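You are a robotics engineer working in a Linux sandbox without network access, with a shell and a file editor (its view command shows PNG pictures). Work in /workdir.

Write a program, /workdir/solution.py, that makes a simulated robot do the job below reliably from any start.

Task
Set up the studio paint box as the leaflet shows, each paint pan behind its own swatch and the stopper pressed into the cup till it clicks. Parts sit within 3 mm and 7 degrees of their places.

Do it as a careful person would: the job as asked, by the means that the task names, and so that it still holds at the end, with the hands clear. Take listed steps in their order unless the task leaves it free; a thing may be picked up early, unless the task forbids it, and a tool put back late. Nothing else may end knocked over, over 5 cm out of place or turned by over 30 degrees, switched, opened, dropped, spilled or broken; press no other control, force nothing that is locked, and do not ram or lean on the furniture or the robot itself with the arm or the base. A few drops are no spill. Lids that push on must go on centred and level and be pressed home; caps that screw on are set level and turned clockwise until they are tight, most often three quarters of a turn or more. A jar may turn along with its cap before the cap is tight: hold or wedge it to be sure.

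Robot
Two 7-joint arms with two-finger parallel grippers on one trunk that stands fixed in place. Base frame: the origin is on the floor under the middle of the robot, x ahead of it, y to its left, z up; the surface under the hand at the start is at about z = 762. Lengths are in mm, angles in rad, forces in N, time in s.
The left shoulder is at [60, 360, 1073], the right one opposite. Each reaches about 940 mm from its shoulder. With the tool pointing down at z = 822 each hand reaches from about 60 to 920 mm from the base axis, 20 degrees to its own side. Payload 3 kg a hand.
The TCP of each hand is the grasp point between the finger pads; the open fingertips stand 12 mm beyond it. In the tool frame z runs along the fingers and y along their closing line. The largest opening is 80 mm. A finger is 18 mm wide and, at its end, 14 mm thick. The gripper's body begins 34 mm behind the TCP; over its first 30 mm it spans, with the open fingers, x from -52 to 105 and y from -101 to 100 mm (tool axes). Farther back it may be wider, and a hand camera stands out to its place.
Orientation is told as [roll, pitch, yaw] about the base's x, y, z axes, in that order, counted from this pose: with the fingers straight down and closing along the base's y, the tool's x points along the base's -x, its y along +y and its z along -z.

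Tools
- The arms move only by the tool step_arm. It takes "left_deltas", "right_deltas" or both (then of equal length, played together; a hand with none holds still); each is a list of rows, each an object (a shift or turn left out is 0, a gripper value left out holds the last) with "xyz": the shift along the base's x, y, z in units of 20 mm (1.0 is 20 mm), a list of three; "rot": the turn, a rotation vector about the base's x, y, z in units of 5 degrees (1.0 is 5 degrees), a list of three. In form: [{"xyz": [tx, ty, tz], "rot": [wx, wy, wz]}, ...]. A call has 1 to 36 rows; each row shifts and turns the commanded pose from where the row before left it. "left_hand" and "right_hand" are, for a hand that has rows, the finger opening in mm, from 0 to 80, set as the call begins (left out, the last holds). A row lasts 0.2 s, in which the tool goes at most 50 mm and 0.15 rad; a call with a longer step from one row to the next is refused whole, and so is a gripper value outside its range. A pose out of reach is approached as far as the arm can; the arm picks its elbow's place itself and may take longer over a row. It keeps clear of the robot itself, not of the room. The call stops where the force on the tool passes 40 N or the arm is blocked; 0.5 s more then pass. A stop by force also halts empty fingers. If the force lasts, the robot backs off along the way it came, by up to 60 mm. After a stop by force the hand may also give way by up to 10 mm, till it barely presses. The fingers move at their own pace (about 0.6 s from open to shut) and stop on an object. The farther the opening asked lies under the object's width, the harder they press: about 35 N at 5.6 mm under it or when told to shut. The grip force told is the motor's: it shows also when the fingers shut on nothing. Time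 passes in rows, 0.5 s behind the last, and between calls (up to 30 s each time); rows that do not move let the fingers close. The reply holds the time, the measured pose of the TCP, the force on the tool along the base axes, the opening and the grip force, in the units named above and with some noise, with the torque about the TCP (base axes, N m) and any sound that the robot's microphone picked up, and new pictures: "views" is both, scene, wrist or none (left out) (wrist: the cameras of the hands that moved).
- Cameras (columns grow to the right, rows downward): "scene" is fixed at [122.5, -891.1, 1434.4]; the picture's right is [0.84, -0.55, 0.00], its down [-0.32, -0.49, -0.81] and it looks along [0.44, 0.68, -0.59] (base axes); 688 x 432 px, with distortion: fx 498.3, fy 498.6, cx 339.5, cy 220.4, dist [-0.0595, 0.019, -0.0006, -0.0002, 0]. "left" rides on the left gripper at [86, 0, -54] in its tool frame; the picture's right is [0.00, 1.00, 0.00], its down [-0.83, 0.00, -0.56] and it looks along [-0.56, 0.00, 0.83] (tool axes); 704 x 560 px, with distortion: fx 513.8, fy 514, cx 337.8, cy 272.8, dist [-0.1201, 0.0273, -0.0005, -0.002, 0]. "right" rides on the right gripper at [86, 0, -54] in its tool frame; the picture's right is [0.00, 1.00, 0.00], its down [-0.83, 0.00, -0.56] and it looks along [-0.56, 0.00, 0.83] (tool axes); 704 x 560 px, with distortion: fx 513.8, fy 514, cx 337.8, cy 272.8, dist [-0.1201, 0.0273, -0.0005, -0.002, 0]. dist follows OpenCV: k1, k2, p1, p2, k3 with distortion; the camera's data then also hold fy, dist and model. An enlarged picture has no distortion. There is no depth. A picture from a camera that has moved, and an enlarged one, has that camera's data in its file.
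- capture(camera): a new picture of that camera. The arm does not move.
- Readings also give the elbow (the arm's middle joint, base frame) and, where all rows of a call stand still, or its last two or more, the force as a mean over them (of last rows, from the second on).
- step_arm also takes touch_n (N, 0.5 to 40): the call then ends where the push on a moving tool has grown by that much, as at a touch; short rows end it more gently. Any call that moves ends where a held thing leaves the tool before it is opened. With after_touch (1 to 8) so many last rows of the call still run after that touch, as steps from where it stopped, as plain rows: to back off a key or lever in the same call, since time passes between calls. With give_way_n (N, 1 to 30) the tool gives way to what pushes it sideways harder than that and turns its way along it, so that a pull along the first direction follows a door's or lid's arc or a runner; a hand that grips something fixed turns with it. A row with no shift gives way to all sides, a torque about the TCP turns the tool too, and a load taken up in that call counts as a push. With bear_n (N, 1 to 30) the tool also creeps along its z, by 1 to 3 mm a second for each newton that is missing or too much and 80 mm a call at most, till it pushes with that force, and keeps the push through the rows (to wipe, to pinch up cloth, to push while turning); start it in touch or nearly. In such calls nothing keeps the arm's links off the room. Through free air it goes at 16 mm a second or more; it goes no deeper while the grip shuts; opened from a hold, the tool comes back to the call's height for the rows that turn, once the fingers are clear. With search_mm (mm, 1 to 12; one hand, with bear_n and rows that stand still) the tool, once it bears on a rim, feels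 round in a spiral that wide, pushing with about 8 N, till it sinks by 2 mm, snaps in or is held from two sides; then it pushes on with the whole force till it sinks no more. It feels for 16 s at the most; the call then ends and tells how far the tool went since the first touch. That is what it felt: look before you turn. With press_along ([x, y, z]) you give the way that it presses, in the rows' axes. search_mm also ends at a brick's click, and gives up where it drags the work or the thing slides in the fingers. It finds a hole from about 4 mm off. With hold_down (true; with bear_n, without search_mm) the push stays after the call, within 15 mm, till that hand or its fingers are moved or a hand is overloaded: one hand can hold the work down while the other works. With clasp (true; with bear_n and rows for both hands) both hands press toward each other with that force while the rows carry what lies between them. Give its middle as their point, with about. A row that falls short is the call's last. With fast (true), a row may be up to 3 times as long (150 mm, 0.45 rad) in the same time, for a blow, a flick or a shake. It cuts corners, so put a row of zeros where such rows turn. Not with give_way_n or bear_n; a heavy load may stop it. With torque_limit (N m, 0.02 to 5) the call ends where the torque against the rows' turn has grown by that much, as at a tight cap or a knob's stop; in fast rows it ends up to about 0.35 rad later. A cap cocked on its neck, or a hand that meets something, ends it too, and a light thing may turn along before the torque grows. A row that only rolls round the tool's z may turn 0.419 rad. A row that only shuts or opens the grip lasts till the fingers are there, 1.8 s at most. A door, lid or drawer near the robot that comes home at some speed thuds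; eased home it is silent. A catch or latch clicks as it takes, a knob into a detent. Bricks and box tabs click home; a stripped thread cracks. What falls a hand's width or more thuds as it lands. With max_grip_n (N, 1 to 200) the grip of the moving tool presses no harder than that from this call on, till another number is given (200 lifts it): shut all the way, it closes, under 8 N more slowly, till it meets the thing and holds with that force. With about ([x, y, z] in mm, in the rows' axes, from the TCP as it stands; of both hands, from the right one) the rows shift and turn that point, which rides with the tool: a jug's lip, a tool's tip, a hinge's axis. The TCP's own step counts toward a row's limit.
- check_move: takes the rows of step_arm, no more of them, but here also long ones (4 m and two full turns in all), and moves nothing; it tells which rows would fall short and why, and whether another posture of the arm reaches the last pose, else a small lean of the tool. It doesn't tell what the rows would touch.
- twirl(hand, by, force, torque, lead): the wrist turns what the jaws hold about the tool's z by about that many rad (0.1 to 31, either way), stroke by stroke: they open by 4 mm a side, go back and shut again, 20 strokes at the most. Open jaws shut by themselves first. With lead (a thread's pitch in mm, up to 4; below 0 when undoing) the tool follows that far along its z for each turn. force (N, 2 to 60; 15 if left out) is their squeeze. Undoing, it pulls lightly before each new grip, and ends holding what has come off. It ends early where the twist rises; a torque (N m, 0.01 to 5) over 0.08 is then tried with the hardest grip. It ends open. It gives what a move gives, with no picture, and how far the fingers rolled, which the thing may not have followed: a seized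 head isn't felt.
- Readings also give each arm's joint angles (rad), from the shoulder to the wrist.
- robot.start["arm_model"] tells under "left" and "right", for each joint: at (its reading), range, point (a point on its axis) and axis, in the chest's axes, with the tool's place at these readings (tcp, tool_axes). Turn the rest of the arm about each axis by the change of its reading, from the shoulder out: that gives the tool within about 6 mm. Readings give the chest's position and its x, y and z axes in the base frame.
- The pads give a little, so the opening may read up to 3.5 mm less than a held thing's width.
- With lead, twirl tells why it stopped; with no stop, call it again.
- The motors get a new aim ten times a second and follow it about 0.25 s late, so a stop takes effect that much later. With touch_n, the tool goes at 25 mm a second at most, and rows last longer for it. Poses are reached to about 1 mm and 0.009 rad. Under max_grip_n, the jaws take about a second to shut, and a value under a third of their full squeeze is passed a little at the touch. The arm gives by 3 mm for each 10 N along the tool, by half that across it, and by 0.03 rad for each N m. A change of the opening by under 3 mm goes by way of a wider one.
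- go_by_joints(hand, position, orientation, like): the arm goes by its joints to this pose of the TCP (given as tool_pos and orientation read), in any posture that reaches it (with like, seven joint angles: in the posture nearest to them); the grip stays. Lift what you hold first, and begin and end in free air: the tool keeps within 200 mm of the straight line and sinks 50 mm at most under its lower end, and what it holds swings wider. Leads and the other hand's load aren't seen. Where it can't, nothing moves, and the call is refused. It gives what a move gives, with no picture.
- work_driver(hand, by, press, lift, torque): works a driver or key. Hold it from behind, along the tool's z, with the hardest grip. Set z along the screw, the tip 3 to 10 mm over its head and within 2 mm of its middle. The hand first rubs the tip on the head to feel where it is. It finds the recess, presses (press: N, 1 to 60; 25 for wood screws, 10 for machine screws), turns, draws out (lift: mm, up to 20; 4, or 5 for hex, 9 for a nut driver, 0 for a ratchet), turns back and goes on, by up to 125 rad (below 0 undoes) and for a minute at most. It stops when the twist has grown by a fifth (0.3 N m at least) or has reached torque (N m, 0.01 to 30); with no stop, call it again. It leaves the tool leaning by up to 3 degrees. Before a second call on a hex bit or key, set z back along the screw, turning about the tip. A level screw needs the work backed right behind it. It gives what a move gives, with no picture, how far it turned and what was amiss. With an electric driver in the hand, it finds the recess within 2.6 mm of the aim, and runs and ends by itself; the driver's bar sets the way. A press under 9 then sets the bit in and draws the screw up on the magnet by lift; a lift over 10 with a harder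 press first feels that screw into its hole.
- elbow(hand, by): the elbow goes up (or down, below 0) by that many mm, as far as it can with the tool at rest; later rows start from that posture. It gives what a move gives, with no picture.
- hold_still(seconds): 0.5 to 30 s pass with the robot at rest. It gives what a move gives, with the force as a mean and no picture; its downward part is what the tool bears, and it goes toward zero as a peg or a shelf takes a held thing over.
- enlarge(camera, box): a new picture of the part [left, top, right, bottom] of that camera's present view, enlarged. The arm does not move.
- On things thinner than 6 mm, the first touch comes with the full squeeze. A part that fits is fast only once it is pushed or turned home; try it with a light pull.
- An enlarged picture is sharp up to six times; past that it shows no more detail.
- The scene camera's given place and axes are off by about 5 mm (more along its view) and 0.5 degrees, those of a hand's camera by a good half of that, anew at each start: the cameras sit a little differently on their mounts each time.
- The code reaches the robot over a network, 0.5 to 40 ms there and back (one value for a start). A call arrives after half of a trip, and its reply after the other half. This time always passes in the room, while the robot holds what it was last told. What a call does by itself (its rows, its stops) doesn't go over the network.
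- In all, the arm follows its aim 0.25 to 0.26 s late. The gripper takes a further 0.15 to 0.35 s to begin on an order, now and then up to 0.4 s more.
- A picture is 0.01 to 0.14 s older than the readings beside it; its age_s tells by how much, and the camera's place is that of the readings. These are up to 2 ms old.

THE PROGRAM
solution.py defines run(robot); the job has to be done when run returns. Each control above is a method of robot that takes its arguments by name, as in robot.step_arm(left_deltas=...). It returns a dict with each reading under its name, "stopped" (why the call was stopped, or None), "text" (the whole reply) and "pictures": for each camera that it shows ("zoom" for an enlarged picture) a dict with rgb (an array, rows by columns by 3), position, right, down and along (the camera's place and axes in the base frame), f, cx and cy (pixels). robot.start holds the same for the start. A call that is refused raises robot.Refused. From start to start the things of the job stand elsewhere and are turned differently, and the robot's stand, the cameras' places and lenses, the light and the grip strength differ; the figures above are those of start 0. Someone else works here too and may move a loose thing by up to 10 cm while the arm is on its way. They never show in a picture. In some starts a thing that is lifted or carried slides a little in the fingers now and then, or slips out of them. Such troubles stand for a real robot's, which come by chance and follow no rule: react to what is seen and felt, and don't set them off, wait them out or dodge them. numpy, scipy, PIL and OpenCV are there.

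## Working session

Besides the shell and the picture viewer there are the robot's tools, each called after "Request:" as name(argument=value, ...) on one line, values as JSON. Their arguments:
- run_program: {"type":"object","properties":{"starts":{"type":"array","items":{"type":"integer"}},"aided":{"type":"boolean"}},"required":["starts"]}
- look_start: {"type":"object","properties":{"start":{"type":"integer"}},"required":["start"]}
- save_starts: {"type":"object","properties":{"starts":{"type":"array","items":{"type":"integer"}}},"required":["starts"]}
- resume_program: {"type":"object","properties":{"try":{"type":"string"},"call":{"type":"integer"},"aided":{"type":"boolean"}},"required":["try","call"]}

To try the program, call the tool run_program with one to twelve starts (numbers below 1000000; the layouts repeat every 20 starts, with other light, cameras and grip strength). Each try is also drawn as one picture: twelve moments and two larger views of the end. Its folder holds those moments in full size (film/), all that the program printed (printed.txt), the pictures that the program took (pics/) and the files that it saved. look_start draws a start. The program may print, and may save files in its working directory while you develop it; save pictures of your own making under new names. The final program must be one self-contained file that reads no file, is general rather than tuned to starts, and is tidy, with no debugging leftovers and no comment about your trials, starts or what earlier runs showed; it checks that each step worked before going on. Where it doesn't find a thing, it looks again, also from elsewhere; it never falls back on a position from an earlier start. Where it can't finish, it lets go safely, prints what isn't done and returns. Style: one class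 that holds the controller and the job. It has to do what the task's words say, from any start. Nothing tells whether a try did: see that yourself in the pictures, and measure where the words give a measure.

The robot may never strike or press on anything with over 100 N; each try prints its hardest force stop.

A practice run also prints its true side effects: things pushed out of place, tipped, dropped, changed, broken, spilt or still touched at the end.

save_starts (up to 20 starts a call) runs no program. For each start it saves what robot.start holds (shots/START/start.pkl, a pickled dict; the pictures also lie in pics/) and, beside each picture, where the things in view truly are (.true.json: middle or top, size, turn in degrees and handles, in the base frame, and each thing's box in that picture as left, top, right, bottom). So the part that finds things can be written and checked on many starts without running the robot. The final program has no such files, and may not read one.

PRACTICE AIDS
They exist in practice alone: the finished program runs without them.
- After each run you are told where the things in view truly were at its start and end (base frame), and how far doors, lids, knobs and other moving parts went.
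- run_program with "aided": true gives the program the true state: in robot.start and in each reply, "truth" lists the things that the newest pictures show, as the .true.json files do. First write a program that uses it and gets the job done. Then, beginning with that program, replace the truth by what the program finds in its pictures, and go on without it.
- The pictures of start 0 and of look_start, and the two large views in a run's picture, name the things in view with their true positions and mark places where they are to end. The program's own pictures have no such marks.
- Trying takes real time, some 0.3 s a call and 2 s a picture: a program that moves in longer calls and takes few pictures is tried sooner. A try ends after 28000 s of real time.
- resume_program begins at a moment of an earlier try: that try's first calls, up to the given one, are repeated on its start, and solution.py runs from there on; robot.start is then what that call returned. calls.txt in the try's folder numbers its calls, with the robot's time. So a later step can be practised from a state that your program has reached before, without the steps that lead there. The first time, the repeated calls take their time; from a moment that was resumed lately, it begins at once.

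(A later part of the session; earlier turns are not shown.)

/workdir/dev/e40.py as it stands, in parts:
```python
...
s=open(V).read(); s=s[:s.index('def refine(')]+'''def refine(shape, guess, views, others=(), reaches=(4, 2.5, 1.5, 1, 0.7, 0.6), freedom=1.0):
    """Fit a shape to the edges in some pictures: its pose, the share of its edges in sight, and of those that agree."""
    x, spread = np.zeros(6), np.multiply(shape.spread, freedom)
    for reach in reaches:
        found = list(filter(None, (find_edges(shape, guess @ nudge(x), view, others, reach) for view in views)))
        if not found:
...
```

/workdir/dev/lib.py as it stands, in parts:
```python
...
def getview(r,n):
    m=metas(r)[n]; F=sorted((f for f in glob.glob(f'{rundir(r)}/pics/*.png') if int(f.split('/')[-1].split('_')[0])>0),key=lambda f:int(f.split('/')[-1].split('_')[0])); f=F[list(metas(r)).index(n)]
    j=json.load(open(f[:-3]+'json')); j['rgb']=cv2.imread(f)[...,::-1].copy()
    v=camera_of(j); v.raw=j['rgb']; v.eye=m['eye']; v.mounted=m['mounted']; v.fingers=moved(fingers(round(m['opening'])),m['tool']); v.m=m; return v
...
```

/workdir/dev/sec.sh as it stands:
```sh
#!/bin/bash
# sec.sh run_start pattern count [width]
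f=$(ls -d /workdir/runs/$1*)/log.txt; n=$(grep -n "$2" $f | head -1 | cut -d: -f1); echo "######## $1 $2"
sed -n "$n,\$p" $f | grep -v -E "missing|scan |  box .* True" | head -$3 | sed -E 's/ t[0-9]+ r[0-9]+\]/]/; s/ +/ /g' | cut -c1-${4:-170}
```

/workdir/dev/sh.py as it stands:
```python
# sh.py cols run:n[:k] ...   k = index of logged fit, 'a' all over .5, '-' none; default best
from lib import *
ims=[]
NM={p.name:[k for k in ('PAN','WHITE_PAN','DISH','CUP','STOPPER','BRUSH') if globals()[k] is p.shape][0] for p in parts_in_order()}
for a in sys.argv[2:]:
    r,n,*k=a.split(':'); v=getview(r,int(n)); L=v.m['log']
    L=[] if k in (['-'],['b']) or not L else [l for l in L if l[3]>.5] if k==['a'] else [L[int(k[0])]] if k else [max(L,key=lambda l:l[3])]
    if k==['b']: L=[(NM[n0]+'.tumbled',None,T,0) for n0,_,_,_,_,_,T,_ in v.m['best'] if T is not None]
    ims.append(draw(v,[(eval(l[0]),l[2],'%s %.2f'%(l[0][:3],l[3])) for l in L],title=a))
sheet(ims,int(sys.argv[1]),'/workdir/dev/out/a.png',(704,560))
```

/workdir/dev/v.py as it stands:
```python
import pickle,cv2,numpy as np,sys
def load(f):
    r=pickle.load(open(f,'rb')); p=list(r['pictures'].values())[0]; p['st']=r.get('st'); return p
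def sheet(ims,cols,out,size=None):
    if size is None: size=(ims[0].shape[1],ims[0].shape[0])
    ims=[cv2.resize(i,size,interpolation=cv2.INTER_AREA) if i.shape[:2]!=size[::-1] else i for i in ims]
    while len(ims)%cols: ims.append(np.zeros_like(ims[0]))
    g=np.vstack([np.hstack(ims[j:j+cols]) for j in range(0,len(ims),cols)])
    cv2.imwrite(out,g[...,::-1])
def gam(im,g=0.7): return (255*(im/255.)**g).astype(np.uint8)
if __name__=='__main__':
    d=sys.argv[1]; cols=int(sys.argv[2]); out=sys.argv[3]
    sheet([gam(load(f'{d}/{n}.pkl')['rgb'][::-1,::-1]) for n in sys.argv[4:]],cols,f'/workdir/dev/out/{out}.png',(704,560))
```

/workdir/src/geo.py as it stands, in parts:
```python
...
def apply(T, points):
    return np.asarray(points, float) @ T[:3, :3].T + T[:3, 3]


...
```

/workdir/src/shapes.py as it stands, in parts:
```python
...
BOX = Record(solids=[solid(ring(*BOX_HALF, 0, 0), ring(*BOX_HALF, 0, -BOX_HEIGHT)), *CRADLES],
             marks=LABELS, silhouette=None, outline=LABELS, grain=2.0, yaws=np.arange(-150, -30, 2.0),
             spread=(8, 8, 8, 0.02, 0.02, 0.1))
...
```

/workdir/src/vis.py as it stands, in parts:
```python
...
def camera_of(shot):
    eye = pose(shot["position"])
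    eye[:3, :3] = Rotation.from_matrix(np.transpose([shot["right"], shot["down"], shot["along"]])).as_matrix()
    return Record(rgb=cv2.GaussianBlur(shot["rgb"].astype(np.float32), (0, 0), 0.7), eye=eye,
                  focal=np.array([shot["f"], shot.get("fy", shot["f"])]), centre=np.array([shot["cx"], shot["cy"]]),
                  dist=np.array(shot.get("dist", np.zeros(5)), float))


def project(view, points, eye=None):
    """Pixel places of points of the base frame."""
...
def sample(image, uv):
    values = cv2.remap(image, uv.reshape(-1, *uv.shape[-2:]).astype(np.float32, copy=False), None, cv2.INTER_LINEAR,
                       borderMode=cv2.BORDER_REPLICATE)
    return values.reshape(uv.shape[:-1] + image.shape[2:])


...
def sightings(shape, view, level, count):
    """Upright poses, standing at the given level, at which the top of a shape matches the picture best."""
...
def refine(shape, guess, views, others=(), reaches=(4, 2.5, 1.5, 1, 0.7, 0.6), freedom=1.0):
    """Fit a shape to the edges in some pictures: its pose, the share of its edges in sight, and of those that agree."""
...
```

View /workdir/dev/out/a.png

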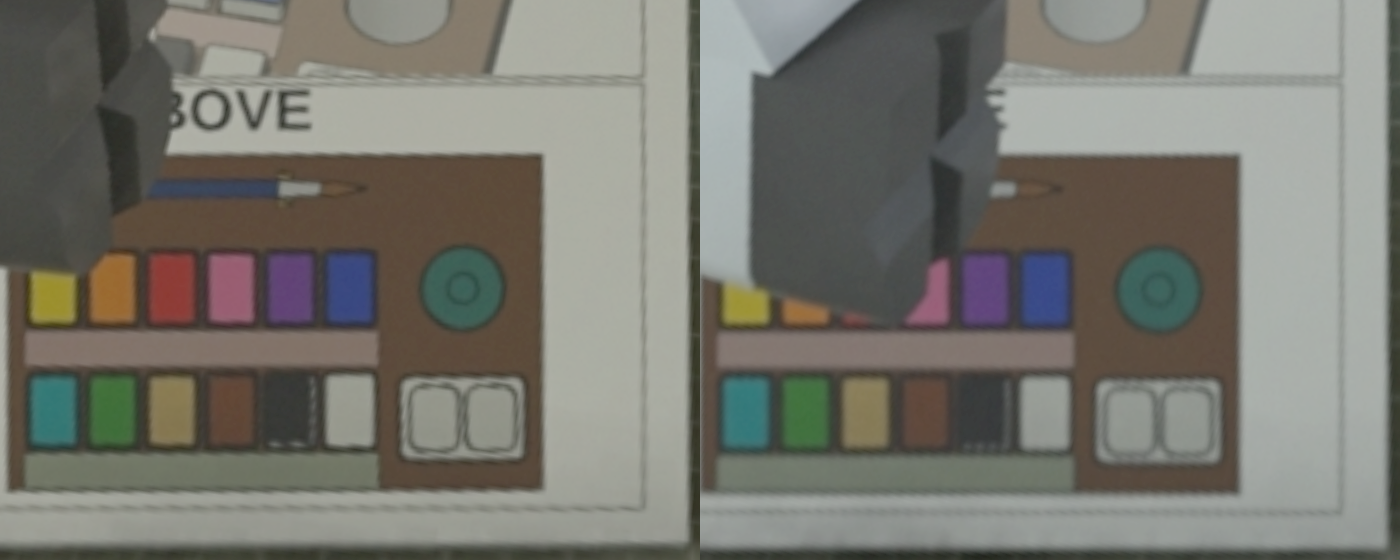

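Request:
run_program(starts=[126,127,128,129,130,131,132,133,134,135])

```text
start 126: the program ran to its end; ended at 577 s after 426 calls; force stops 0; side effects: none; picture: runs/012_start126/film.png
truly, at the start (base frame, mm): studio paint box middle [567.0, -190.0, 781.0], turned -90.0 degrees; yellow paint pan middle [509.0, -446.0, 778.0], turned -87.0 degrees; orange paint pan middle [509.0, 66.0, 778.0], turned -92.0 degrees; red paint pan middle [575.0, -4.0, 778.0], turned -118.0 degrees; pink paint pan middle [509.0, 174.0, 778.0], turned -95.0 degrees; purple paint pan middle [509.0, -554.0, 778.0], turned -95.0 degrees; blue paint pan middle [575.0, 120.0, 778.0], turned -93.0 degrees; teal paint pan middle [509.0, 12.0, 778.0], turned -85.0 degrees; green paint pan middle [516.0, -496.0, 778.0], turned -41.0 degrees; beige paint pan middle [575.0, 66.0, 778.0], turned -86.0 degrees; brown paint pan middle [509.0, -392.0, 778.0], turned -94.0 degrees; black paint pan middle [509.0, 120.0, 778.0], turned -88.0 degrees; white paint pan middle [575.0, 174.0, 778.0], turned -89.0 degrees; mixing dish middle [594.0, -383.0, 779.0], turned 54.0 degrees; water cup middle [622.0, -477.0, 789.0], turned -11.0 degrees; studio paintbrush middle [635.0, 90.0, 782.0], turned -180.0 degrees
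truly, at the end (base frame, mm): studio paint box middle [567.0, -190.0, 781.0], turned -90.0 degrees; yellow paint pan middle [585.0, -74.0, 787.0], turned -90.0 degrees; orange paint pan middle [585.0, -105.0, 787.0], turned -90.0 degrees; red paint pan middle [585.0, -136.0, 787.0], turned -90.0 degrees; pink paint pan middle [585.0, -167.0, 787.0], turned -90.0 degrees; purple paint pan middle [585.0, -198.0, 787.0], turned -90.0 degrees; blue paint pan middle [585.0, -229.0, 787.0], turned -90.0 degrees; teal paint pan middle [522.0, -73.0, 787.0], turned -90.0 degrees; green paint pan middle [521.0, -104.0, 787.0], turned 90.0 degrees; beige paint pan middle [521.0, -135.0, 787.0], turned -90.0 degrees; brown paint pan middle [521.0, -167.0, 787.0], turned -90.0 degrees; black paint pan middle [521.0, -198.0, 787.0], turned -90.0 degrees; white paint pan middle [521.0, -229.0, 787.0], turned -91.0 degrees; mixing dish middle [518.0, -288.0, 787.0], turned 90.0 degrees; water cup middle [585.0, -288.0, 797.0], turned 18.0 degrees; studio paintbrush middle [638.0, -150.0, 798.0], turned 180.0 degrees
The paint box is set up.

start 127: the program ran to its end; ended at 650 s after 457 calls; force stops 0; side effects: none; picture: runs/012_start127/film.png
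truly, at the start (base frame, mm): studio paint box middle [714.0, -201.0, 781.0], turned -89.0 degrees; yellow paint pan middle [659.0, -446.0, 778.0], turned -87.0 degrees; orange paint pan middle [659.0, 66.0, 778.0], turned -92.0 degrees; red paint pan middle [725.0, 12.0, 778.0], turned -90.0 degrees; pink paint pan middle [659.0, 174.0, 778.0], turned -95.0 degrees; purple paint pan middle [659.0, -554.0, 778.0], turned -95.0 degrees; blue paint pan middle [725.0, 120.0, 778.0], turned -93.0 degrees; teal paint pan middle [659.0, 12.0, 778.0], turned -85.0 degrees; green paint pan middle [639.0, -502.0, 778.0], turned 172.0 degrees; beige paint pan middle [725.0, 66.0, 778.0], turned -86.0 degrees; brown paint pan middle [659.0, -392.0, 778.0], turned -94.0 degrees; black paint pan middle [659.0, 120.0, 778.0], turned -88.0 degrees; white paint pan middle [725.0, 174.0, 778.0], turned -89.0 degrees; mixing dish middle [736.0, -406.0, 779.0], turned -159.0 degrees; water cup middle [752.0, -483.0, 789.0], turned -90.0 degrees; studio paintbrush middle [785.0, 90.0, 782.0], turned 180.0 degrees
truly, at the end (base frame, mm): studio paint box middle [714.0, -201.0, 781.0], turned -89.0 degrees; yellow paint pan middle [729.0, -84.0, 787.0], turned -89.0 degrees; orange paint pan middle [730.0, -116.0, 787.0], turned -89.0 degrees; red paint pan middle [731.0, -146.0, 787.0], turned -89.0 degrees; pink paint pan middle [731.0, -178.0, 787.0], turned -89.0 degrees; purple paint pan middle [732.0, -208.0, 787.0], turned -89.0 degrees; blue paint pan middle [733.0, -239.0, 787.0], turned -89.0 degrees; teal paint pan middle [665.0, -86.0, 787.0], turned -89.0 degrees; beige paint pan middle [666.0, -148.0, 787.0], turned -89.0 degrees; brown paint pan middle [667.0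, -178.0, 787.0], turned -89.0 degrees; black paint pan middle [667.0, -209.0, 787.0], turned -89.0 degrees; white paint pan middle [668.0, -240.0, 787.0], turned -89.0 degrees; mixing dish middle [666.0, -299.0, 787.0], turned -89.0 degrees; water cup middle [734.0, -299.0, 797.0], turned -74.0 degrees; studio paintbrush middle [783.0, -160.0, 799.0], turned -179.0 degrees; cup stopper middle [734.0, -299.0, 822.0], turned -18.0 degrees
The paint box is set up.

start 128: the program ran to its end; ended at 600 s after 438 calls; force stops 0; side effects: none; picture: runs/012_start128/film.png
truly, at the start (base frame, mm): studio paint box middle [663.0, -235.0, 781.0], turned -92.0 degrees; yellow paint pan middle [611.0, -481.0, 778.0], turned -86.0 degrees; orange paint pan middle [609.0, 16.0, 778.0], turned -92.0 degrees; red paint pan middle [675.0, -38.0, 778.0], turned -90.0 degrees; pink paint pan middle [609.0, 124.0, 778.0], turned -95.0 degrees; purple paint pan middle [612.0, -589.0, 778.0], turned -94.0 degrees; blue paint pan middle [691.0, 71.0, 778.0], turned -45.0 degrees; teal paint pan middle [609.0, -38.0, 778.0], turned -85.0 degrees; green paint pan middle [602.0, -541.0, 778.0], turned -63.0 degrees; beige paint pan middle [675.0, 16.0, 778.0], turned -86.0 degrees; brown paint pan middle [611.0, -427.0, 778.0], turned -93.0 degrees; black paint pan middle [609.0, 70.0, 778.0], turned -88.0 degrees; white paint pan middle [675.0, 124.0, 778.0], turned -89.0 degrees; mixing dish middle [704.0, -439.0, 779.0], turned -89.0 degrees; water cup middle [704.0, -517.0, 789.0], turned -89.0 degrees; studio paintbrush middle [735.0, 40.0, 782.0], turned 180.0 degrees
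truly, at the end (base frame, mm): studio paint box middle [663.0, -235.0, 781.0], turned -92.0 degrees; yellow paint pan middle [684.0, -119.0, 787.0], turned -92.0 degrees; orange paint pan middle [683.0, -151.0, 787.0], turned -91.0 degrees; red paint pan middle [682.0, -182.0, 787.0], turned -91.0 degrees; pink paint pan middle [682.0, -212.0, 787.0], turned -92.0 degrees; purple paint pan middle [681.0, -243.0, 787.0], turned -92.0 degrees; blue paint pan middle [680.0, -274.0, 787.0], turned -92.0 degrees; teal paint pan middle [619.0, -118.0, 787.0], turned -91.0 degrees; green paint pan middle [619.0, -149.0, 787.0], turned 89.0 degrees; beige paint pan middle [619.0, -180.0, 787.0], turned -92.0 degrees; brown paint pan middle [618.0, -210.0, 787.0], turned -92.0 degrees; black paint pan middle [616.0, -241.0, 787.0], turned -91.0 degrees; white paint pan middle [615.0, -272.0, 787.0], turned -92.0 degrees; mixing dish middle [610.0, -332.0, 787.0], turned -92.0 degrees; water cup middle [678.0, -333.0, 797.0], turned -70.0 degrees; studio paintbrush middle [733.0, -197.0, 798.0], turned -2.0 degrees
The paint box is set up.

start 129: the program ran to its end; ended at 525 s after 384 calls; force stops 0; side effects: none; picture: runs/012_start129/film.png
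truly, at the start (base frame, mm): studio paint box middle [606.0, -196.0, 781.0], turned -93.0 degrees; yellow paint pan middle [559.0, -446.0, 778.0], turned -87.0 degrees; orange paint pan middle [559.0, 66.0, 778.0], turned -92.0 degrees; red paint pan middle [643.0, -5.0, 778.0], turned -176.0 degrees; pink paint pan middle [559.0, 174.0, 778.0], turned -95.0 degrees; purple paint pan middle [559.0, -554.0, 778.0], turned -95.0 degrees; blue paint pan middle [641.0, 125.0, 778.0], turned 128.0 degrees; teal paint pan middle [559.0, 12.0, 778.0], turned -85.0 degrees; green paint pan middle [559.0, -500.0, 778.0], turned -91.0 degrees; beige paint pan middle [625.0, 66.0, 778.0], turned -86.0 degrees; brown paint pan middle [559.0, -392.0, 778.0], turned -94.0 degrees; black paint pan middle [559.0, 120.0, 778.0], turned -88.0 degrees; white paint pan middle [625.0, 174.0, 778.0], turned -89.0 degrees; mixing dish middle [655.0, -380.0, 779.0], turned -7.0 degrees; water cup middle [652.0, -483.0, 789.0], turned -90.0 degrees; studio paintbrush middle [685.0, 90.0, 782.0], turned 180.0 degrees
truly, at the end (base frame, mm): studio paint box middle [606.0, -196.0, 781.0], turned -93.0 degrees; yellow paint pan middle [630.0, -81.0, 787.0], turned -93.0 degrees; orange paint pan middle [627.0, -113.0, 787.0], turned -92.0 degrees; red paint pan middle [626.0, -143.0, 787.0], turned -92.0 degrees; pink paint pan middle [625.0, -174.0, 787.0], turned -92.0 degrees; purple paint pan middle [624.0, -205.0, 787.0], turned -93.0 degrees; blue paint pan middle [622.0, -237.0, 787.0], turned 88.0 degrees; teal paint pan middle [566.0, -78.0, 787.0], turned -93.0 degrees; green paint pan middle [564.0, -109.0, 787.0], turned -93.0 degrees; beige paint pan middle [562.0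, -140.0, 787.0], turned -93.0 degrees; brown paint pan middle [562.0, -171.0, 787.0], turned -93.0 degrees; black paint pan middle [560.0, -203.0, 787.0], turned -92.0 degrees; white paint pan middle [558.0, -233.0, 787.0], turned -94.0 degrees; mixing dish middle [551.0, -293.0, 787.0], turned 87.0 degrees; water cup middle [619.0, -295.0, 797.0], turned -62.0 degrees; studio paintbrush middle [679.0, -160.0, 798.0], turned 177.0 degrees
The paint box is set up.

start 130: the program ran to its end; ended at 574 s after 406 calls; force stops 0; side effects: none; picture: runs/012_start130/film.png
truly, at the start (base frame, mm): studio paint box middle [708.0, -236.0, 781.0], turned -94.0 degrees; yellow paint pan middle [659.0, -496.0, 778.0], turned -87.0 degrees; orange paint pan middle [659.0, 16.0, 778.0], turned -92.0 degrees; red paint pan middle [741.0, -41.0, 778.0], turned -79.0 degrees; pink paint pan middle [659.0, 124.0, 778.0], turned -95.0 degrees; purple paint pan middle [659.0, -604.0, 778.0], turned -95.0 degrees; blue paint pan middle [725.0, 70.0, 778.0], turned -93.0 degrees; teal paint pan middle [670.0, -52.0, 778.0], turned 25.0 degrees; green paint pan middle [659.0, -550.0, 778.0], turned -91.0 degrees; beige paint pan middle [725.0, 16.0, 778.0], turned -86.0 degrees; brown paint pan middle [659.0, -442.0, 778.0], turned -94.0 degrees; black paint pan middle [659.0, 70.0, 778.0], turned -88.0 degrees; white paint pan middle [725.0, 124.0, 778.0], turned -89.0 degrees; mixing dish middle [740.0, -439.0, 779.0], turned -43.0 degrees; water cup middle [752.0, -533.0, 789.0], turned -90.0 degrees; studio paintbrush middle [785.0, 40.0, 782.0], turned 180.0 degrees
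truly, at the end (base frame, mm): studio paint box middle [708.0, -235.0, 781.0], turned -94.0 degrees; yellow paint pan middle [733.0, -121.0, 787.0], turned -94.0 degrees; orange paint pan middle [732.0, -152.0, 787.0], turned -94.0 degrees; red paint pan middle [730.0, -182.0, 787.0], turned -94.0 degrees; pink paint pan middle [728.0, -214.0, 787.0], turned -94.0 degrees; purple paint pan middle [725.0, -244.0, 787.0], turned -94.0 degrees; blue paint pan middle [723.0, -275.0, 787.0], turned -94.0 degrees; teal paint pan middle [669.0, -117.0, 787.0], turned -94.0 degrees; green paint pan middle [668.0, -148.0, 787.0], turned -94.0 degrees; beige paint pan middle [666.0, -178.0, 787.0], turned -94.0 degrees; brown paint pan middle [664.0, -209.0, 787.0], turned -94.0 degrees; black paint pan middle [662.0, -240.0, 787.0], turned -94.0 degrees; white paint pan middle [660.0, -271.0, 787.0], turned -95.0 degrees; mixing dish middle [651.0, -329.0, 787.0], turned 86.0 degrees; water cup middle [719.0, -335.0, 797.0], turned -79.0 degrees; studio paintbrush middle [780.0, -200.0, 799.0], turned 177.0 degrees
The paint box is set up.

start 131: the program ran to its end; ended at 515 s after 390 calls; force stops 0; side effects: none; picture: runs/012_start131/film.png
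truly, at the start (base frame, mm): studio paint box middle [628.0, -241.0, 781.0], turned -84.0 degrees; yellow paint pan middle [609.0, -496.0, 778.0], turned -87.0 degrees; orange paint pan middle [609.0, 16.0, 778.0], turned -92.0 degrees; red paint pan middle [675.0, -38.0, 778.0], turned -90.0 degrees; pink paint pan middle [609.0, 124.0, 778.0], turned -95.0 degrees; purple paint pan middle [609.0, -604.0, 778.0], turned -95.0 degrees; blue paint pan middle [675.0, 70.0, 778.0], turned -93.0 degrees; teal paint pan middle [609.0, -38.0, 778.0], turned -85.0 degrees; green paint pan middle [609.0, -550.0, 778.0], turned -91.0 degrees; beige paint pan middle [675.0, 16.0, 778.0], turned -86.0 degrees; brown paint pan middle [617.0, -427.0, 778.0], turned 93.0 degrees; black paint pan middle [609.0, 70.0, 778.0], turned -88.0 degrees; white paint pan middle [675.0, 124.0, 778.0], turned -89.0 degrees; mixing dish middle [702.0, -455.0, 779.0], turned -90.0 degrees; water cup middle [711.0, -536.0, 789.0], turned 139.0 degrees; studio paintbrush middle [735.0, 40.0, 782.0], turned 180.0 degrees
truly, at the end (base frame, mm): studio paint box middle [628.0, -241.0, 781.0], turned -84.0 degrees; yellow paint pan middle [635.0, -123.0, 786.0], turned -84.0 degrees; orange paint pan middle [637.0, -155.0, 786.0], turned -85.0 degrees; red paint pan middle [641.0, -185.0, 786.0], turned -84.0 degrees; pink paint pan middle [643.0, -217.0, 786.0], turned -84.0 degrees; purple paint pan middle [647.0, -248.0, 786.0], turned -84.0 degrees; blue paint pan middle [650.0, -278.0, 786.0], turned -84.0 degrees; teal paint pan middle [571.0, -130.0, 785.0], turned -84.0 degrees; green paint pan middle [574.0, -161.0, 785.0], turned -84.0 degrees; beige paint pan middle [577.0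, -192.0, 785.0], turned -85.0 degrees; brown paint pan middle [581.0, -223.0, 785.0], turned 96.0 degrees; black paint pan middle [584.0, -254.0, 785.0], turned -84.0 degrees; white paint pan middle [586.0, -284.0, 785.0], turned -85.0 degrees; mixing dish middle [589.0, -343.0, 785.0], turned -84.0 degrees; water cup middle [656.0, -337.0, 797.0], turned 160.0 degrees; studio paintbrush middle [694.0, -194.0, 799.0], turned -174.0 degrees
The paint box is set up.

start 132: the program ran to its end; ended at 577 s after 416 calls; force stops 0; side effects: none; picture: runs/012_start132/film.png
truly, at the start (base frame, mm): studio paint box middle [589.0, -251.0, 781.0], turned -88.0 degrees; yellow paint pan middle [579.0, -498.0, 778.0], turned 93.0 degrees; orange paint pan middle [559.0, 16.0, 778.0], turned -92.0 degrees; red paint pan middle [625.0, -38.0, 778.0], turned -90.0 degrees; pink paint pan middle [559.0, 124.0, 778.0], turned -95.0 degrees; purple paint pan middle [559.0, -604.0, 778.0], turned -95.0 degrees; blue paint pan middle [625.0, 70.0, 778.0], turned -93.0 degrees; teal paint pan middle [559.0, -38.0, 778.0], turned -85.0 degrees; green paint pan middle [559.0, -550.0, 778.0], turned -91.0 degrees; beige paint pan middle [625.0, 16.0, 778.0], turned -86.0 degrees; brown paint pan middle [559.0, -442.0, 778.0], turned -94.0 degrees; black paint pan middle [559.0, 70.0, 778.0], turned -88.0 degrees; white paint pan middle [625.0, 124.0, 778.0], turned -89.0 degrees; mixing dish middle [668.0, -454.0, 779.0], turned 81.0 degrees; water cup middle [652.0, -533.0, 789.0], turned -90.0 degrees; studio paintbrush middle [685.0, 40.0, 782.0], turned -180.0 degrees
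truly, at the end (base frame, mm): studio paint box middle [589.0, -251.0, 781.0], turned -88.0 degrees; yellow paint pan middle [603.0, -135.0, 786.0], turned 92.0 degrees; orange paint pan middle [604.0, -165.0, 786.0], turned -88.0 degrees; red paint pan middle [605.0, -197.0, 786.0], turned -88.0 degrees; pink paint pan middle [606.0, -227.0, 786.0], turned -88.0 degrees; purple paint pan middle [607.0, -258.0, 786.0], turned -88.0 degrees; blue paint pan middle [608.0, -289.0, 786.0], turned -88.0 degrees; teal paint pan middle [540.0, -136.0, 785.0], turned -88.0 degrees; green paint pan middle [541.0, -168.0, 785.0], turned -88.0 degrees; beige paint pan middle [541.0, -199.0, 785.0], turned -88.0 degrees; brown paint pan middle [542.0, -229.0, 785.0], turned -88.0 degrees; black paint pan middle [544.0, -261.0, 785.0], turned -88.0 degrees; white paint pan middle [544.0, -291.0, 785.0], turned -89.0 degrees; mixing dish middle [542.0, -351.0, 785.0], turned 92.0 degrees; water cup middle [610.0, -349.0, 797.0], turned -73.0 degrees; studio paintbrush middle [657.0, -208.0, 799.0], turned -178.0 degrees
The paint box is set up.

start 133: the program ran to its end; ended at 519 s after 382 calls; force stops 0; side effects: none; picture: runs/012_start133/film.png
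truly, at the start (base frame, mm): studio paint box middle [667.0, -290.0, 781.0], turned -90.0 degrees; yellow paint pan middle [609.0, -546.0, 778.0], turned -87.0 degrees; orange paint pan middle [609.0, -34.0, 778.0], turned -92.0 degrees; red paint pan middle [675.0, -88.0, 778.0], turned -90.0 degrees; pink paint pan middle [609.0, 74.0, 778.0], turned -95.0 degrees; purple paint pan middle [609.0, -654.0, 778.0], turned -95.0 degrees; blue paint pan middle [675.0, 20.0, 778.0], turned -93.0 degrees; teal paint pan middle [596.0, -82.0, 778.0], turned 63.0 degrees; green paint pan middle [609.0, -600.0, 778.0], turned -91.0 degrees; beige paint pan middle [675.0, -34.0, 778.0], turned -86.0 degrees; brown paint pan middle [608.0, -483.0, 778.0], turned 5.0 degrees; black paint pan middle [609.0, 20.0, 778.0], turned -88.0 degrees; white paint pan middle [675.0, 74.0, 778.0], turned -89.0 degrees; mixing dish middle [702.0, -505.0, 779.0], turned -90.0 degrees; water cup middle [702.0, -583.0, 789.0], turned -90.0 degrees; studio paintbrush middle [735.0, -10.0, 782.0], turned 180.0 degrees
truly, at the end (base frame, mm): studio paint box middle [667.0, -290.0, 781.0], turned -90.0 degrees; yellow paint pan middle [685.0, -174.0, 787.0], turned -90.0 degrees; orange paint pan middle [685.0, -205.0, 787.0], turned -90.0 degrees; red paint pan middle [685.0, -236.0, 787.0], turned -90.0 degrees; pink paint pan middle [684.0, -267.0, 787.0], turned -90.0 degrees; purple paint pan middle [685.0, -298.0, 787.0], turned -90.0 degrees; blue paint pan middle [685.0, -329.0, 787.0], turned -90.0 degrees; teal paint pan middle [621.0, -174.0, 787.0], turned 90.0 degrees; green paint pan middle [621.0, -205.0, 787.0], turned -90.0 degrees; beige paint pan middle [621.0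, -236.0, 787.0], turned -90.0 degrees; brown paint pan middle [621.0, -267.0, 787.0], turned 90.0 degrees; black paint pan middle [621.0, -298.0, 787.0], turned -90.0 degrees; white paint pan middle [621.0, -329.0, 787.0], turned -90.0 degrees; mixing dish middle [616.0, -388.0, 787.0], turned -90.0 degrees; water cup middle [685.0, -388.0, 797.0], turned -75.0 degrees; studio paintbrush middle [738.0, -250.0, 798.0], turned 180.0 degrees
The paint box is set up.

start 134: the program ran to its end; ended at 683 s after 462 calls; force stops 0; side effects: none; picture: runs/012_start134/film.png
truly, at the start (base frame, mm): studio paint box middle [712.0, -202.0, 781.0], turned -92.0 degrees; yellow paint pan middle [659.0, -446.0, 778.0], turned -87.0 degrees; orange paint pan middle [659.0, 66.0, 778.0], turned -92.0 degrees; red paint pan middle [725.0, 12.0, 778.0], turned -90.0 degrees; pink paint pan middle [659.0, 174.0, 778.0], turned -95.0 degrees; purple paint pan middle [675.0, -554.0, 778.0], turned -1.0 degrees; blue paint pan middle [725.0, 120.0, 778.0], turned -93.0 degrees; teal paint pan middle [659.0, 12.0, 778.0], turned -85.0 degrees; green paint pan middle [659.0, -500.0, 778.0], turned -91.0 degrees; beige paint pan middle [725.0, 66.0, 778.0], turned -86.0 degrees; brown paint pan middle [659.0, -392.0, 778.0], turned -94.0 degrees; black paint pan middle [659.0, 120.0, 778.0], turned -88.0 degrees; white paint pan middle [725.0, 174.0, 778.0], turned -89.0 degrees; mixing dish middle [840.0, -556.0, 775.0], turned -22.0 degrees; water cup middle [752.0, -483.0, 789.0], turned -90.0 degrees; studio paintbrush middle [785.0, 90.0, 782.0], turned 180.0 degrees
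truly, at the end (base frame, mm): studio paint box middle [713.0, -202.0, 781.0], turned -92.0 degrees; yellow paint pan middle [736.0, -87.0, 787.0], turned -92.0 degrees; orange paint pan middle [734.0, -118.0, 787.0], turned -92.0 degrees; red paint pan middle [732.0, -148.0, 787.0], turned -93.0 degrees; pink paint pan middle [732.0, -180.0, 787.0], turned -92.0 degrees; purple paint pan middle [730.0, -211.0, 787.0], turned 87.0 degrees; blue paint pan middle [729.0, -242.0, 787.0], turned -92.0 degrees; teal paint pan middle [672.0, -84.0, 787.0], turned -92.0 degrees; green paint pan middle [671.0, -115.0, 787.0], turned -92.0 degrees; beige paint pan middle [668.0, -147.0, 787.0], turned -92.0 degrees; brown paint pan middle [667.0, -177.0, 787.0], turned -92.0 degrees; black paint pan middle [666.0, -208.0, 787.0], turned -93.0 degrees; white paint pan middle [665.0, -239.0, 787.0], turned -93.0 degrees; mixing dish middle [659.0, -297.0, 787.0], turned 88.0 degrees; water cup middle [727.0, -301.0, 797.0], turned -63.0 degrees; studio paintbrush middle [784.0, -165.0, 799.0], turned 178.0 degrees
The paint box is set up.

start 135: the program ran to its end; ended at 562 s after 405 calls; force stops 0; side effects: none; picture: runs/012_start135/film.png
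truly, at the start (base frame, mm): studio paint box middle [561.0, -183.0, 781.0], turned -92.0 degrees; yellow paint pan middle [509.0, -446.0, 778.0], turned -87.0 degrees; orange paint pan middle [509.0, 66.0, 778.0], turned -92.0 degrees; red paint pan middle [575.0, 12.0, 778.0], turned -90.0 degrees; pink paint pan middle [509.0, 174.0, 778.0], turned -95.0 degrees; purple paint pan middle [509.0, -554.0, 778.0], turned -95.0 degrees; blue paint pan middle [575.0, 120.0, 778.0], turned -93.0 degrees; teal paint pan middle [509.0, 12.0, 778.0], turned -85.0 degrees; green paint pan middle [509.0, -500.0, 778.0], turned -91.0 degrees; beige paint pan middle [575.0, 66.0, 778.0], turned -86.0 degrees; brown paint pan middle [509.0, -392.0, 778.0], turned -94.0 degrees; black paint pan middle [509.0, 120.0, 778.0], turned -88.0 degrees; white paint pan middle [584.0, 190.0, 778.0], turned 42.0 degrees; mixing dish middle [588.0, -402.0, 779.0], turned -1.0 degrees; water cup middle [602.0, -483.0, 789.0], turned -90.0 degrees; studio paintbrush middle [635.0, 90.0, 782.0], turned 180.0 degrees
truly, at the end (base frame, mm): studio paint box middle [560.0, -183.0, 781.0], turned -92.0 degrees; yellow paint pan middle [583.0, -67.0, 787.0], turned -92.0 degrees; orange paint pan middle [581.0, -98.0, 787.0], turned -92.0 degrees; red paint pan middle [581.0, -130.0, 787.0], turned -92.0 degrees; pink paint pan middle [580.0, -161.0, 787.0], turned -92.0 degrees; purple paint pan middle [579.0, -192.0, 787.0], turned -92.0 degrees; blue paint pan middle [577.0, -223.0, 787.0], turned -92.0 degrees; teal paint pan middle [519.0, -65.0, 787.0], turned -92.0 degrees; green paint pan middle [518.0, -96.0, 787.0], turned -92.0 degrees; beige paint pan middle [516.0, -127.0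, 787.0], turned -92.0 degrees; brown paint pan middle [516.0, -158.0, 787.0], turned -92.0 degrees; black paint pan middle [514.0, -190.0, 787.0], turned -92.0 degrees; white paint pan middle [513.0, -220.0, 787.0], turned 89.0 degrees; mixing dish middle [507.0, -280.0, 787.0], turned 88.0 degrees; water cup middle [575.0, -282.0, 797.0], turned -61.0 degrees; studio paintbrush middle [632.0, -146.0, 798.0], turned 178.0 degrees
The paint box is set up.
```

```bash
cd /workdir/dev; cat > ends.py <<'E'
# ends.py runprefix...  : the last wide picture of each try, rectified on the box top
from lib import *
ims=[]
for d in sorted(sum((glob.glob(f'/workdir/runs/{a}*') for a in sys.argv[1:]),[])):
    F=sorted((f for f in glob.glob(d+'/pics/*.png') if 'zoom' not in f and 'scene' not in f),key=lambda f:int(f.split('/')[-1].split('_')[0])); f=F[-1]
    j=json.load(open(f[:-3]+'json')); j['rgb']=cv2.imread(f)[...,::-1].copy(); v=camera_of(j); v.fingers=[]
    g=sightings(BOX,v,762+25,3); fit=max((refine(BOX,s.pose,[v]) for s in g),key=lambda f:f.score)
    X,Y=np.meshgrid(np.arange(-160,160,.8),np.arange(115,-95,-.8)); uv=project(v,apply(fit.pose,np.dstack([X,Y,0*X+9])))
    im=np.ascontiguousarray(gam(sample(j['rgb'],uv),.6)); cv2.putText(im,d.split('start')[-1],(4,18),0,.6,(0,255,0),2); ims.append(im)
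while len(ims)%5: ims.append(0*ims[0])
cv2.imwrite('/workdir/dev/out/a.png',np.vstack([np.hstack(ims[k:k+5]) for k in range(0,len(ims),5)])[...,::-1])
E
python ends.py 011 012; cd ..; for d in runs/012_*; do echo $d $(grep -c SEAT $d/log.txt) $(grep -E "snap|click" $d/log.txt | wc -l) $(grep -c RELAY $d/log.txt); grep -E "Trying|UNWIND|thud|Cannot" $d/log.txt | cut -c1-150; done
```

```text
runs/012_start126 31 1 0
Trying again: the green pan slipped out of the fingers
Trying again: the white pan does not go into its seat
Trying again: the white pan slipped out of the fingers
runs/012_start127 31 1 8
runs/012_start128 31 1 0
Trying again: the brown pan is not where it was
Trying again: the white pan does not go into its seat
Trying again: the cup slipped out of the fingers
runs/012_start129 31 1 0
Trying again: the stopper is not where it was
runs/012_start130 31 1 3
runs/012_start131 31 1 0
runs/012_start132 31 1 2
Trying again: the white pan does not go into its seat
runs/012_start133 31 1 0
Trying again: the white pan slipped out of the fingers
runs/012_start134 31 1 10
[347 t529 r824]   UNWIND right [-1.55, 0.6, 1.1, 2.66, -0.54, 0.03, -0.55] [-0.41, -0.46, 0.02, 2.73, 0.0, 0.87, -0.4] None (400.6 -499.2 1000.3 y0.2 
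runs/012_start135 31 1 0
Trying again: the blue pan slipped out of the fingers
Trying again: the green pan slipped out of the fingers
Trying again: the stopper slipped out of the fingers
```

View /workdir/dev/out/a.png

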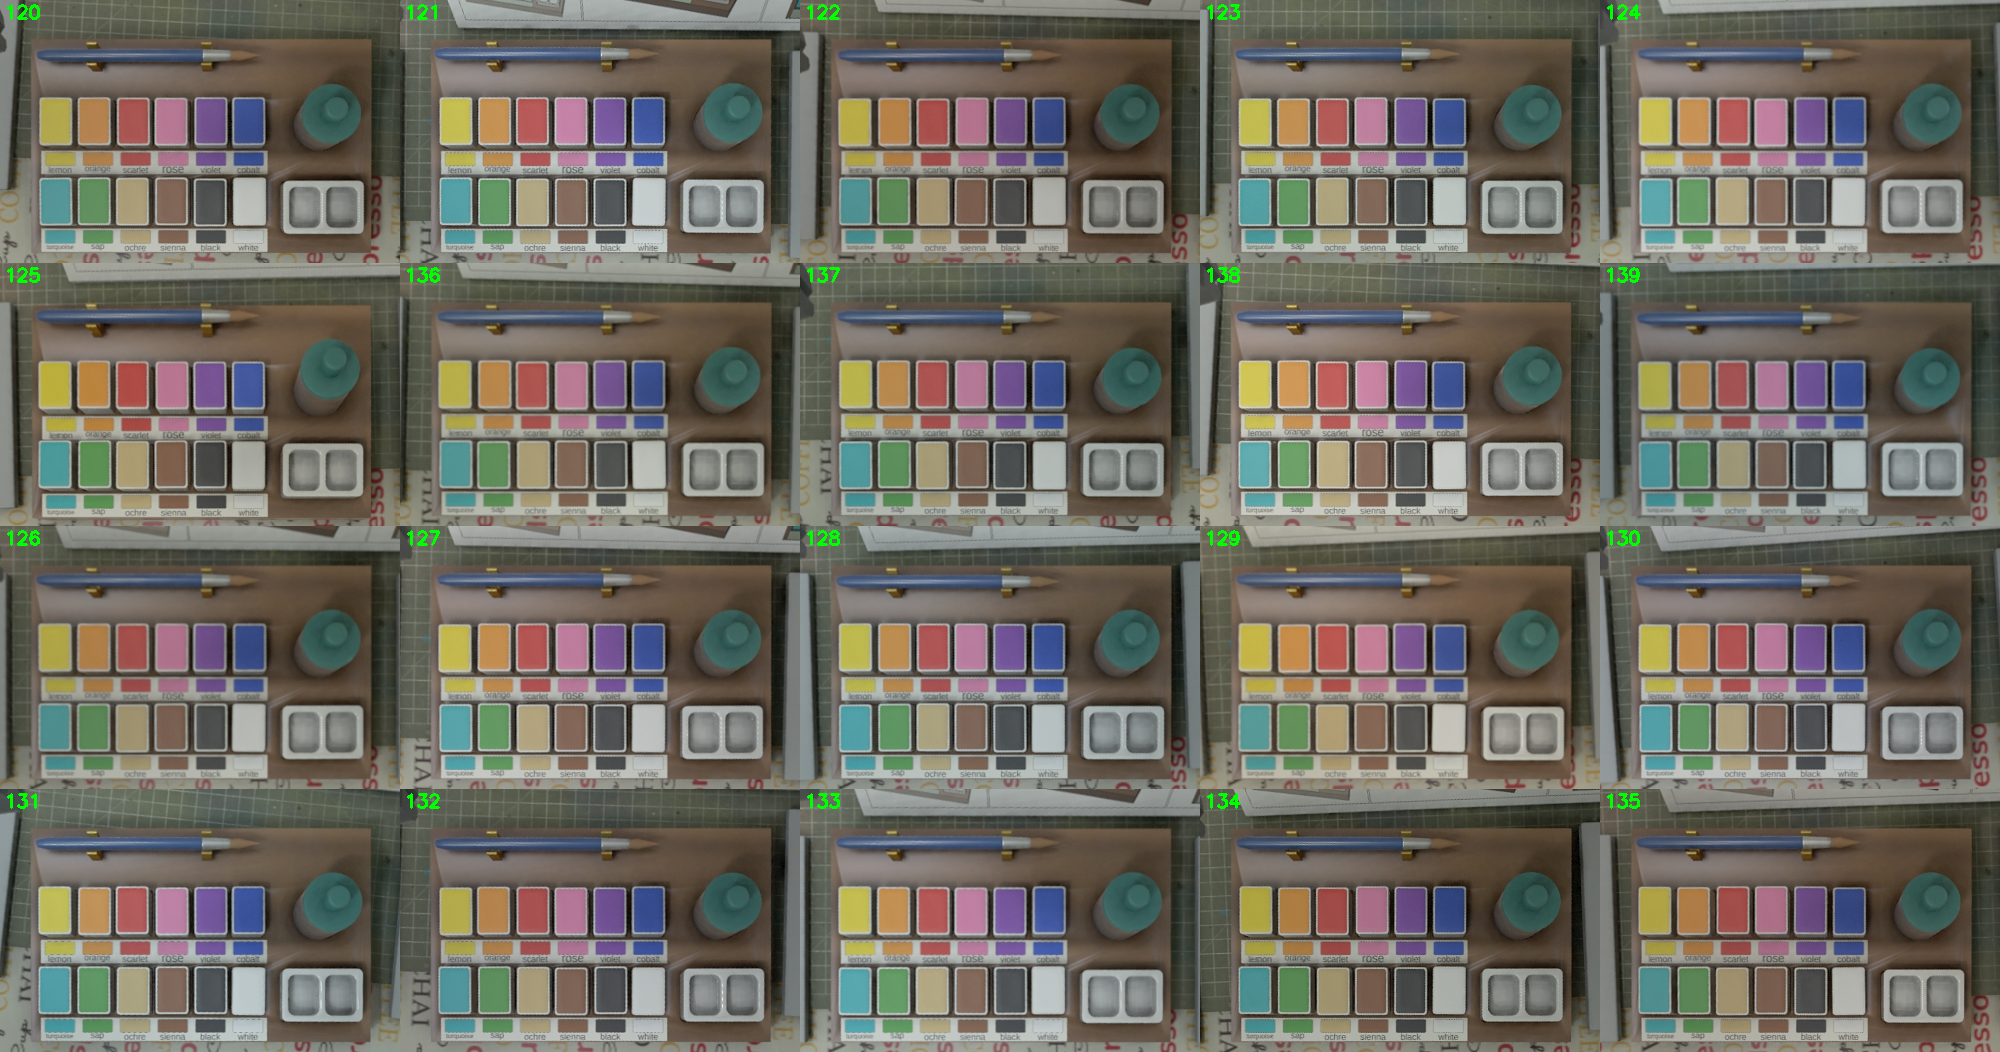

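```bash
cd /workdir/dev; for s in 126 128 132; do bash sec.sh 012_start$s "== white pan" 40 150 | grep -E "####|in fingers|lowered|Trying|shut|SEAT|==" | sed '/== dish/,$d'; done
```

```text
######## 012_start126 == white pan
[265] == white pan right [-0.09, 0.26, 0.4, 2.42, -0.23, 0.49, -1.06]
[271] shut 37.4 (576.6 173.6 792.4 y92.0 t6.3) 1.0 0.1 right [0.48, 1.0, 0.41, 1.34, -0.33, 0.83, -0.68]
[277] in fingers fit (521.1 -233.6 793.3 y-0.2 t7.7) s0.82 v0.75 n19 moved [-0.2 3.1 1.5] slid [ 3. 0.7 -1.7] [2.3 7.3 0.6] w 37.4
[279] lowered white pan short 10.3 [0.3 0.3] True [-1.2, 0.3, 0.0]
[285] in fingers fit (521.2 -228.9 789.6 y-0.1 t1.6) s0.84 v0.76 n19 moved [-0.4 1.8 0.5] slid [0.2 0.2 2.6] [-1. 1.3 0. ] w 37.0
[289] lowered white pan short 10.5 [0.1 0.6] True [-0.9, 0.0, 0.2]
[295] in fingers fit (521.8 -228.6 791.8 y0.6 t0.4) s0.82 v0.86 n19 moved [-0. 0.3 0.1] slid [-0.1 0.1 0. ] [ 0. -0.4 -0.2] w 37.0
[297] lowered white pan short 10.6 [0.7 0.3] True [-0.1, 0.0, 0.4]
Trying again: the white pan does not go into its seat
[312] shut 37.5 (429.2 -185.6 781.8 y90.0 t0.3) 0.3 1.0 right [-0.07, 0.33, 0.39, 2.64, -0.55, 0.23, -0.73]
Trying again: the white pan slipped out of the fingers
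[323] shut 37.2 (424.7 -186.6 781.8 y100.0 t0.1) -0.3 0.1 right [-0.09, 0.33, 0.4, 2.65, -0.6, 0.23, -0.86]
[329] in fingers fit (521.9 -229.1 793.6 y0.9 t0.8) s0.91 v0.71 n1 moved [-0.4 -0.8 0.8] slid [ 1. 0.1 -0.8] [-0.1 0.6 -0.8] w 37.2
[331] lowered white pan short 1.3 [ 0.1 -0.2] True [0.0, -0.3, 0.8]
[334] SEAT white pan True [-0.1 0.3 0.7]
######## 012_start128 == white pan
[264] == white pan right [-0.31, 0.47, 0.52, 2.13, -0.4, 0.64, -1.06]
[269] shut 36.9 (675.5 123.5 792.4 y91.0 t0.2) -1.0 -0.4 right [0.44, 1.21, 0.43, 0.93, -0.46, 1.09, -0.76]
[275] in fingers fit (616.8 -274.9 793.3 y-0.3 t0.6) s0.87 v0.70 n19 moved [-0.3 -1. 0.5] slid [ 0.7 0.2 -0.5] [-0.4 0.6 -1.1] w 36.9
[280] lowered white pan short 6.8 [ 0.3 -0.8] True [-0.7, 0.7, 1.1]
[286] in fingers fit (614.5 -277.3 794.4 y-3.1 t4.2) s0.83 v0.86 n19 moved [-0.7 -1.1 2. ] slid [ 2.9 0.9 -2.4] [1.2 4. 1.7] w 36.9
[290] lowered white pan short 10.9 [ 0.4 -0. ] True [-0.3, -1.4, -0.4]
[296] in fingers fit (618.4 -270.7 790.8 y-0.8 t2.8) s0.83 v0.70 n19 moved [ 1.6 9.4 -1.9] slid [-1.6 -1.6 1.2] [-0.4 -2.8 -0.7] w 36.9
[299] lowered white pan short 10.0 [0.1 0.4] True [-0.3, -0.3, -0.1]
Trying again: the white pan does not go into its seat
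[314] shut 36.6 (523.5 -280.4 782.2 y28.7 t0.4) -0.4 -0.2 right [-0.13, 0.4, 0.25, 2.46, -0.34, 0.3, -0.08]
[320] in fingers fit (614.3 -273.5 792.2 y-1.1 t0.9) s0.86 v0.69 n19 moved [-0.5 -1.5 1.5] slid [ 0.8 0.6 -1.6] [-0. 1.1 -0. ] w 36.6
[324] lowered white pan short 8.3 [ 0.4 -1.3] True [-0.1, -2.4, 0.6]
[330] in fingers fit (616.6 -271.7 790.8 y-1.3 t0.8) s0.88 v0.69 n19 moved [ 0.6 6.6 -0.9] slid [-1.5 -0.4 1. ] [-0.1 -0.6 -0.1] w 36.6
[335] lowered white pan short 0.8 [-0.3 -0.2] True [3.2, -0.6, 0.9]
[338] SEAT white pan True [-0.2 -0.5 0.9]
######## 012_start132 == white pan
[252] == white pan right [-0.3, 0.27, 0.47, 2.43, -0.29, 0.46, -1.19]
[259] shut 37.1 (624.6 123.5 792.2 y90.1 t5.8) 0.2 -0.4 right [0.37, 1.0, 0.43, 1.37, -0.4, 0.79, -0.69]
[265] in fingers fit (545.0 -293.9 789.7 y3.4 t6.1) s0.81 v0.71 n19 moved [ 0. -0.1 -0.4] slid [ 1.4 -0.2 0.1] [-0.9 6.2 -1.7] w 37.1
[270] lowered white pan short 7.2 [0.9 0.6] True [0.8, -0.1, -1.6]
[276] in fingers fit (544.8 -292.0 790.3 y1.4 t0.9) s0.83 v0.71 n19 moved [0.3 6.8 0.6] slid [ 0.9 -0.3 -0.7] [0.3 0.5 0.6] w 37.1
[279] lowered white pan short 8.1 [ 0.5 -0.7] True [1.9, -1.6, 2.1]
[285] in fingers fit (545.0 -294.0 789.9 y1.9 t0.9) s0.84 v0.73 n19 moved [0.2 6.3 0.5] slid [ 1.1 -0.3 -0.8] [-0.4 0.6 -0.4] w 37.1
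[287] lowered white pan short 9.8 [ 0.5 -0.6] True [-0.1, 0.2, -0.1]
Trying again: the white pan does not go into its seat
[301] shut 37.3 (454.6 -303.4 781.3 y31.3 t0.1) -0.6 -0.1 right [-0.24, 0.3, 0.28, 2.68, -0.46, 0.2, -0.07]
[307] in fingers fit (545.5 -292.1 789.5 y2.1 t0.5) s0.92 v0.70 n2 moved [ 0.2 -1.6 0.9] slid [ 1.6 -0.3 -0.9] [-0.5 0.1 -0.7] w 37.3
[309] lowered white pan short 0.7 [-0.3 -0.5] True [-0.3, -1.6, 0.3]
[312] SEAT white pan True [-0.3 -0.5 0.8]
```

```bash
cd /workdir/dev; python sh.py 3 12.126:277 12.126:285 12.126:295 12.128:275 12.128:286 12.128:296 12.132:265 12.132:276 12.132:285
```

```text
(no output)
```

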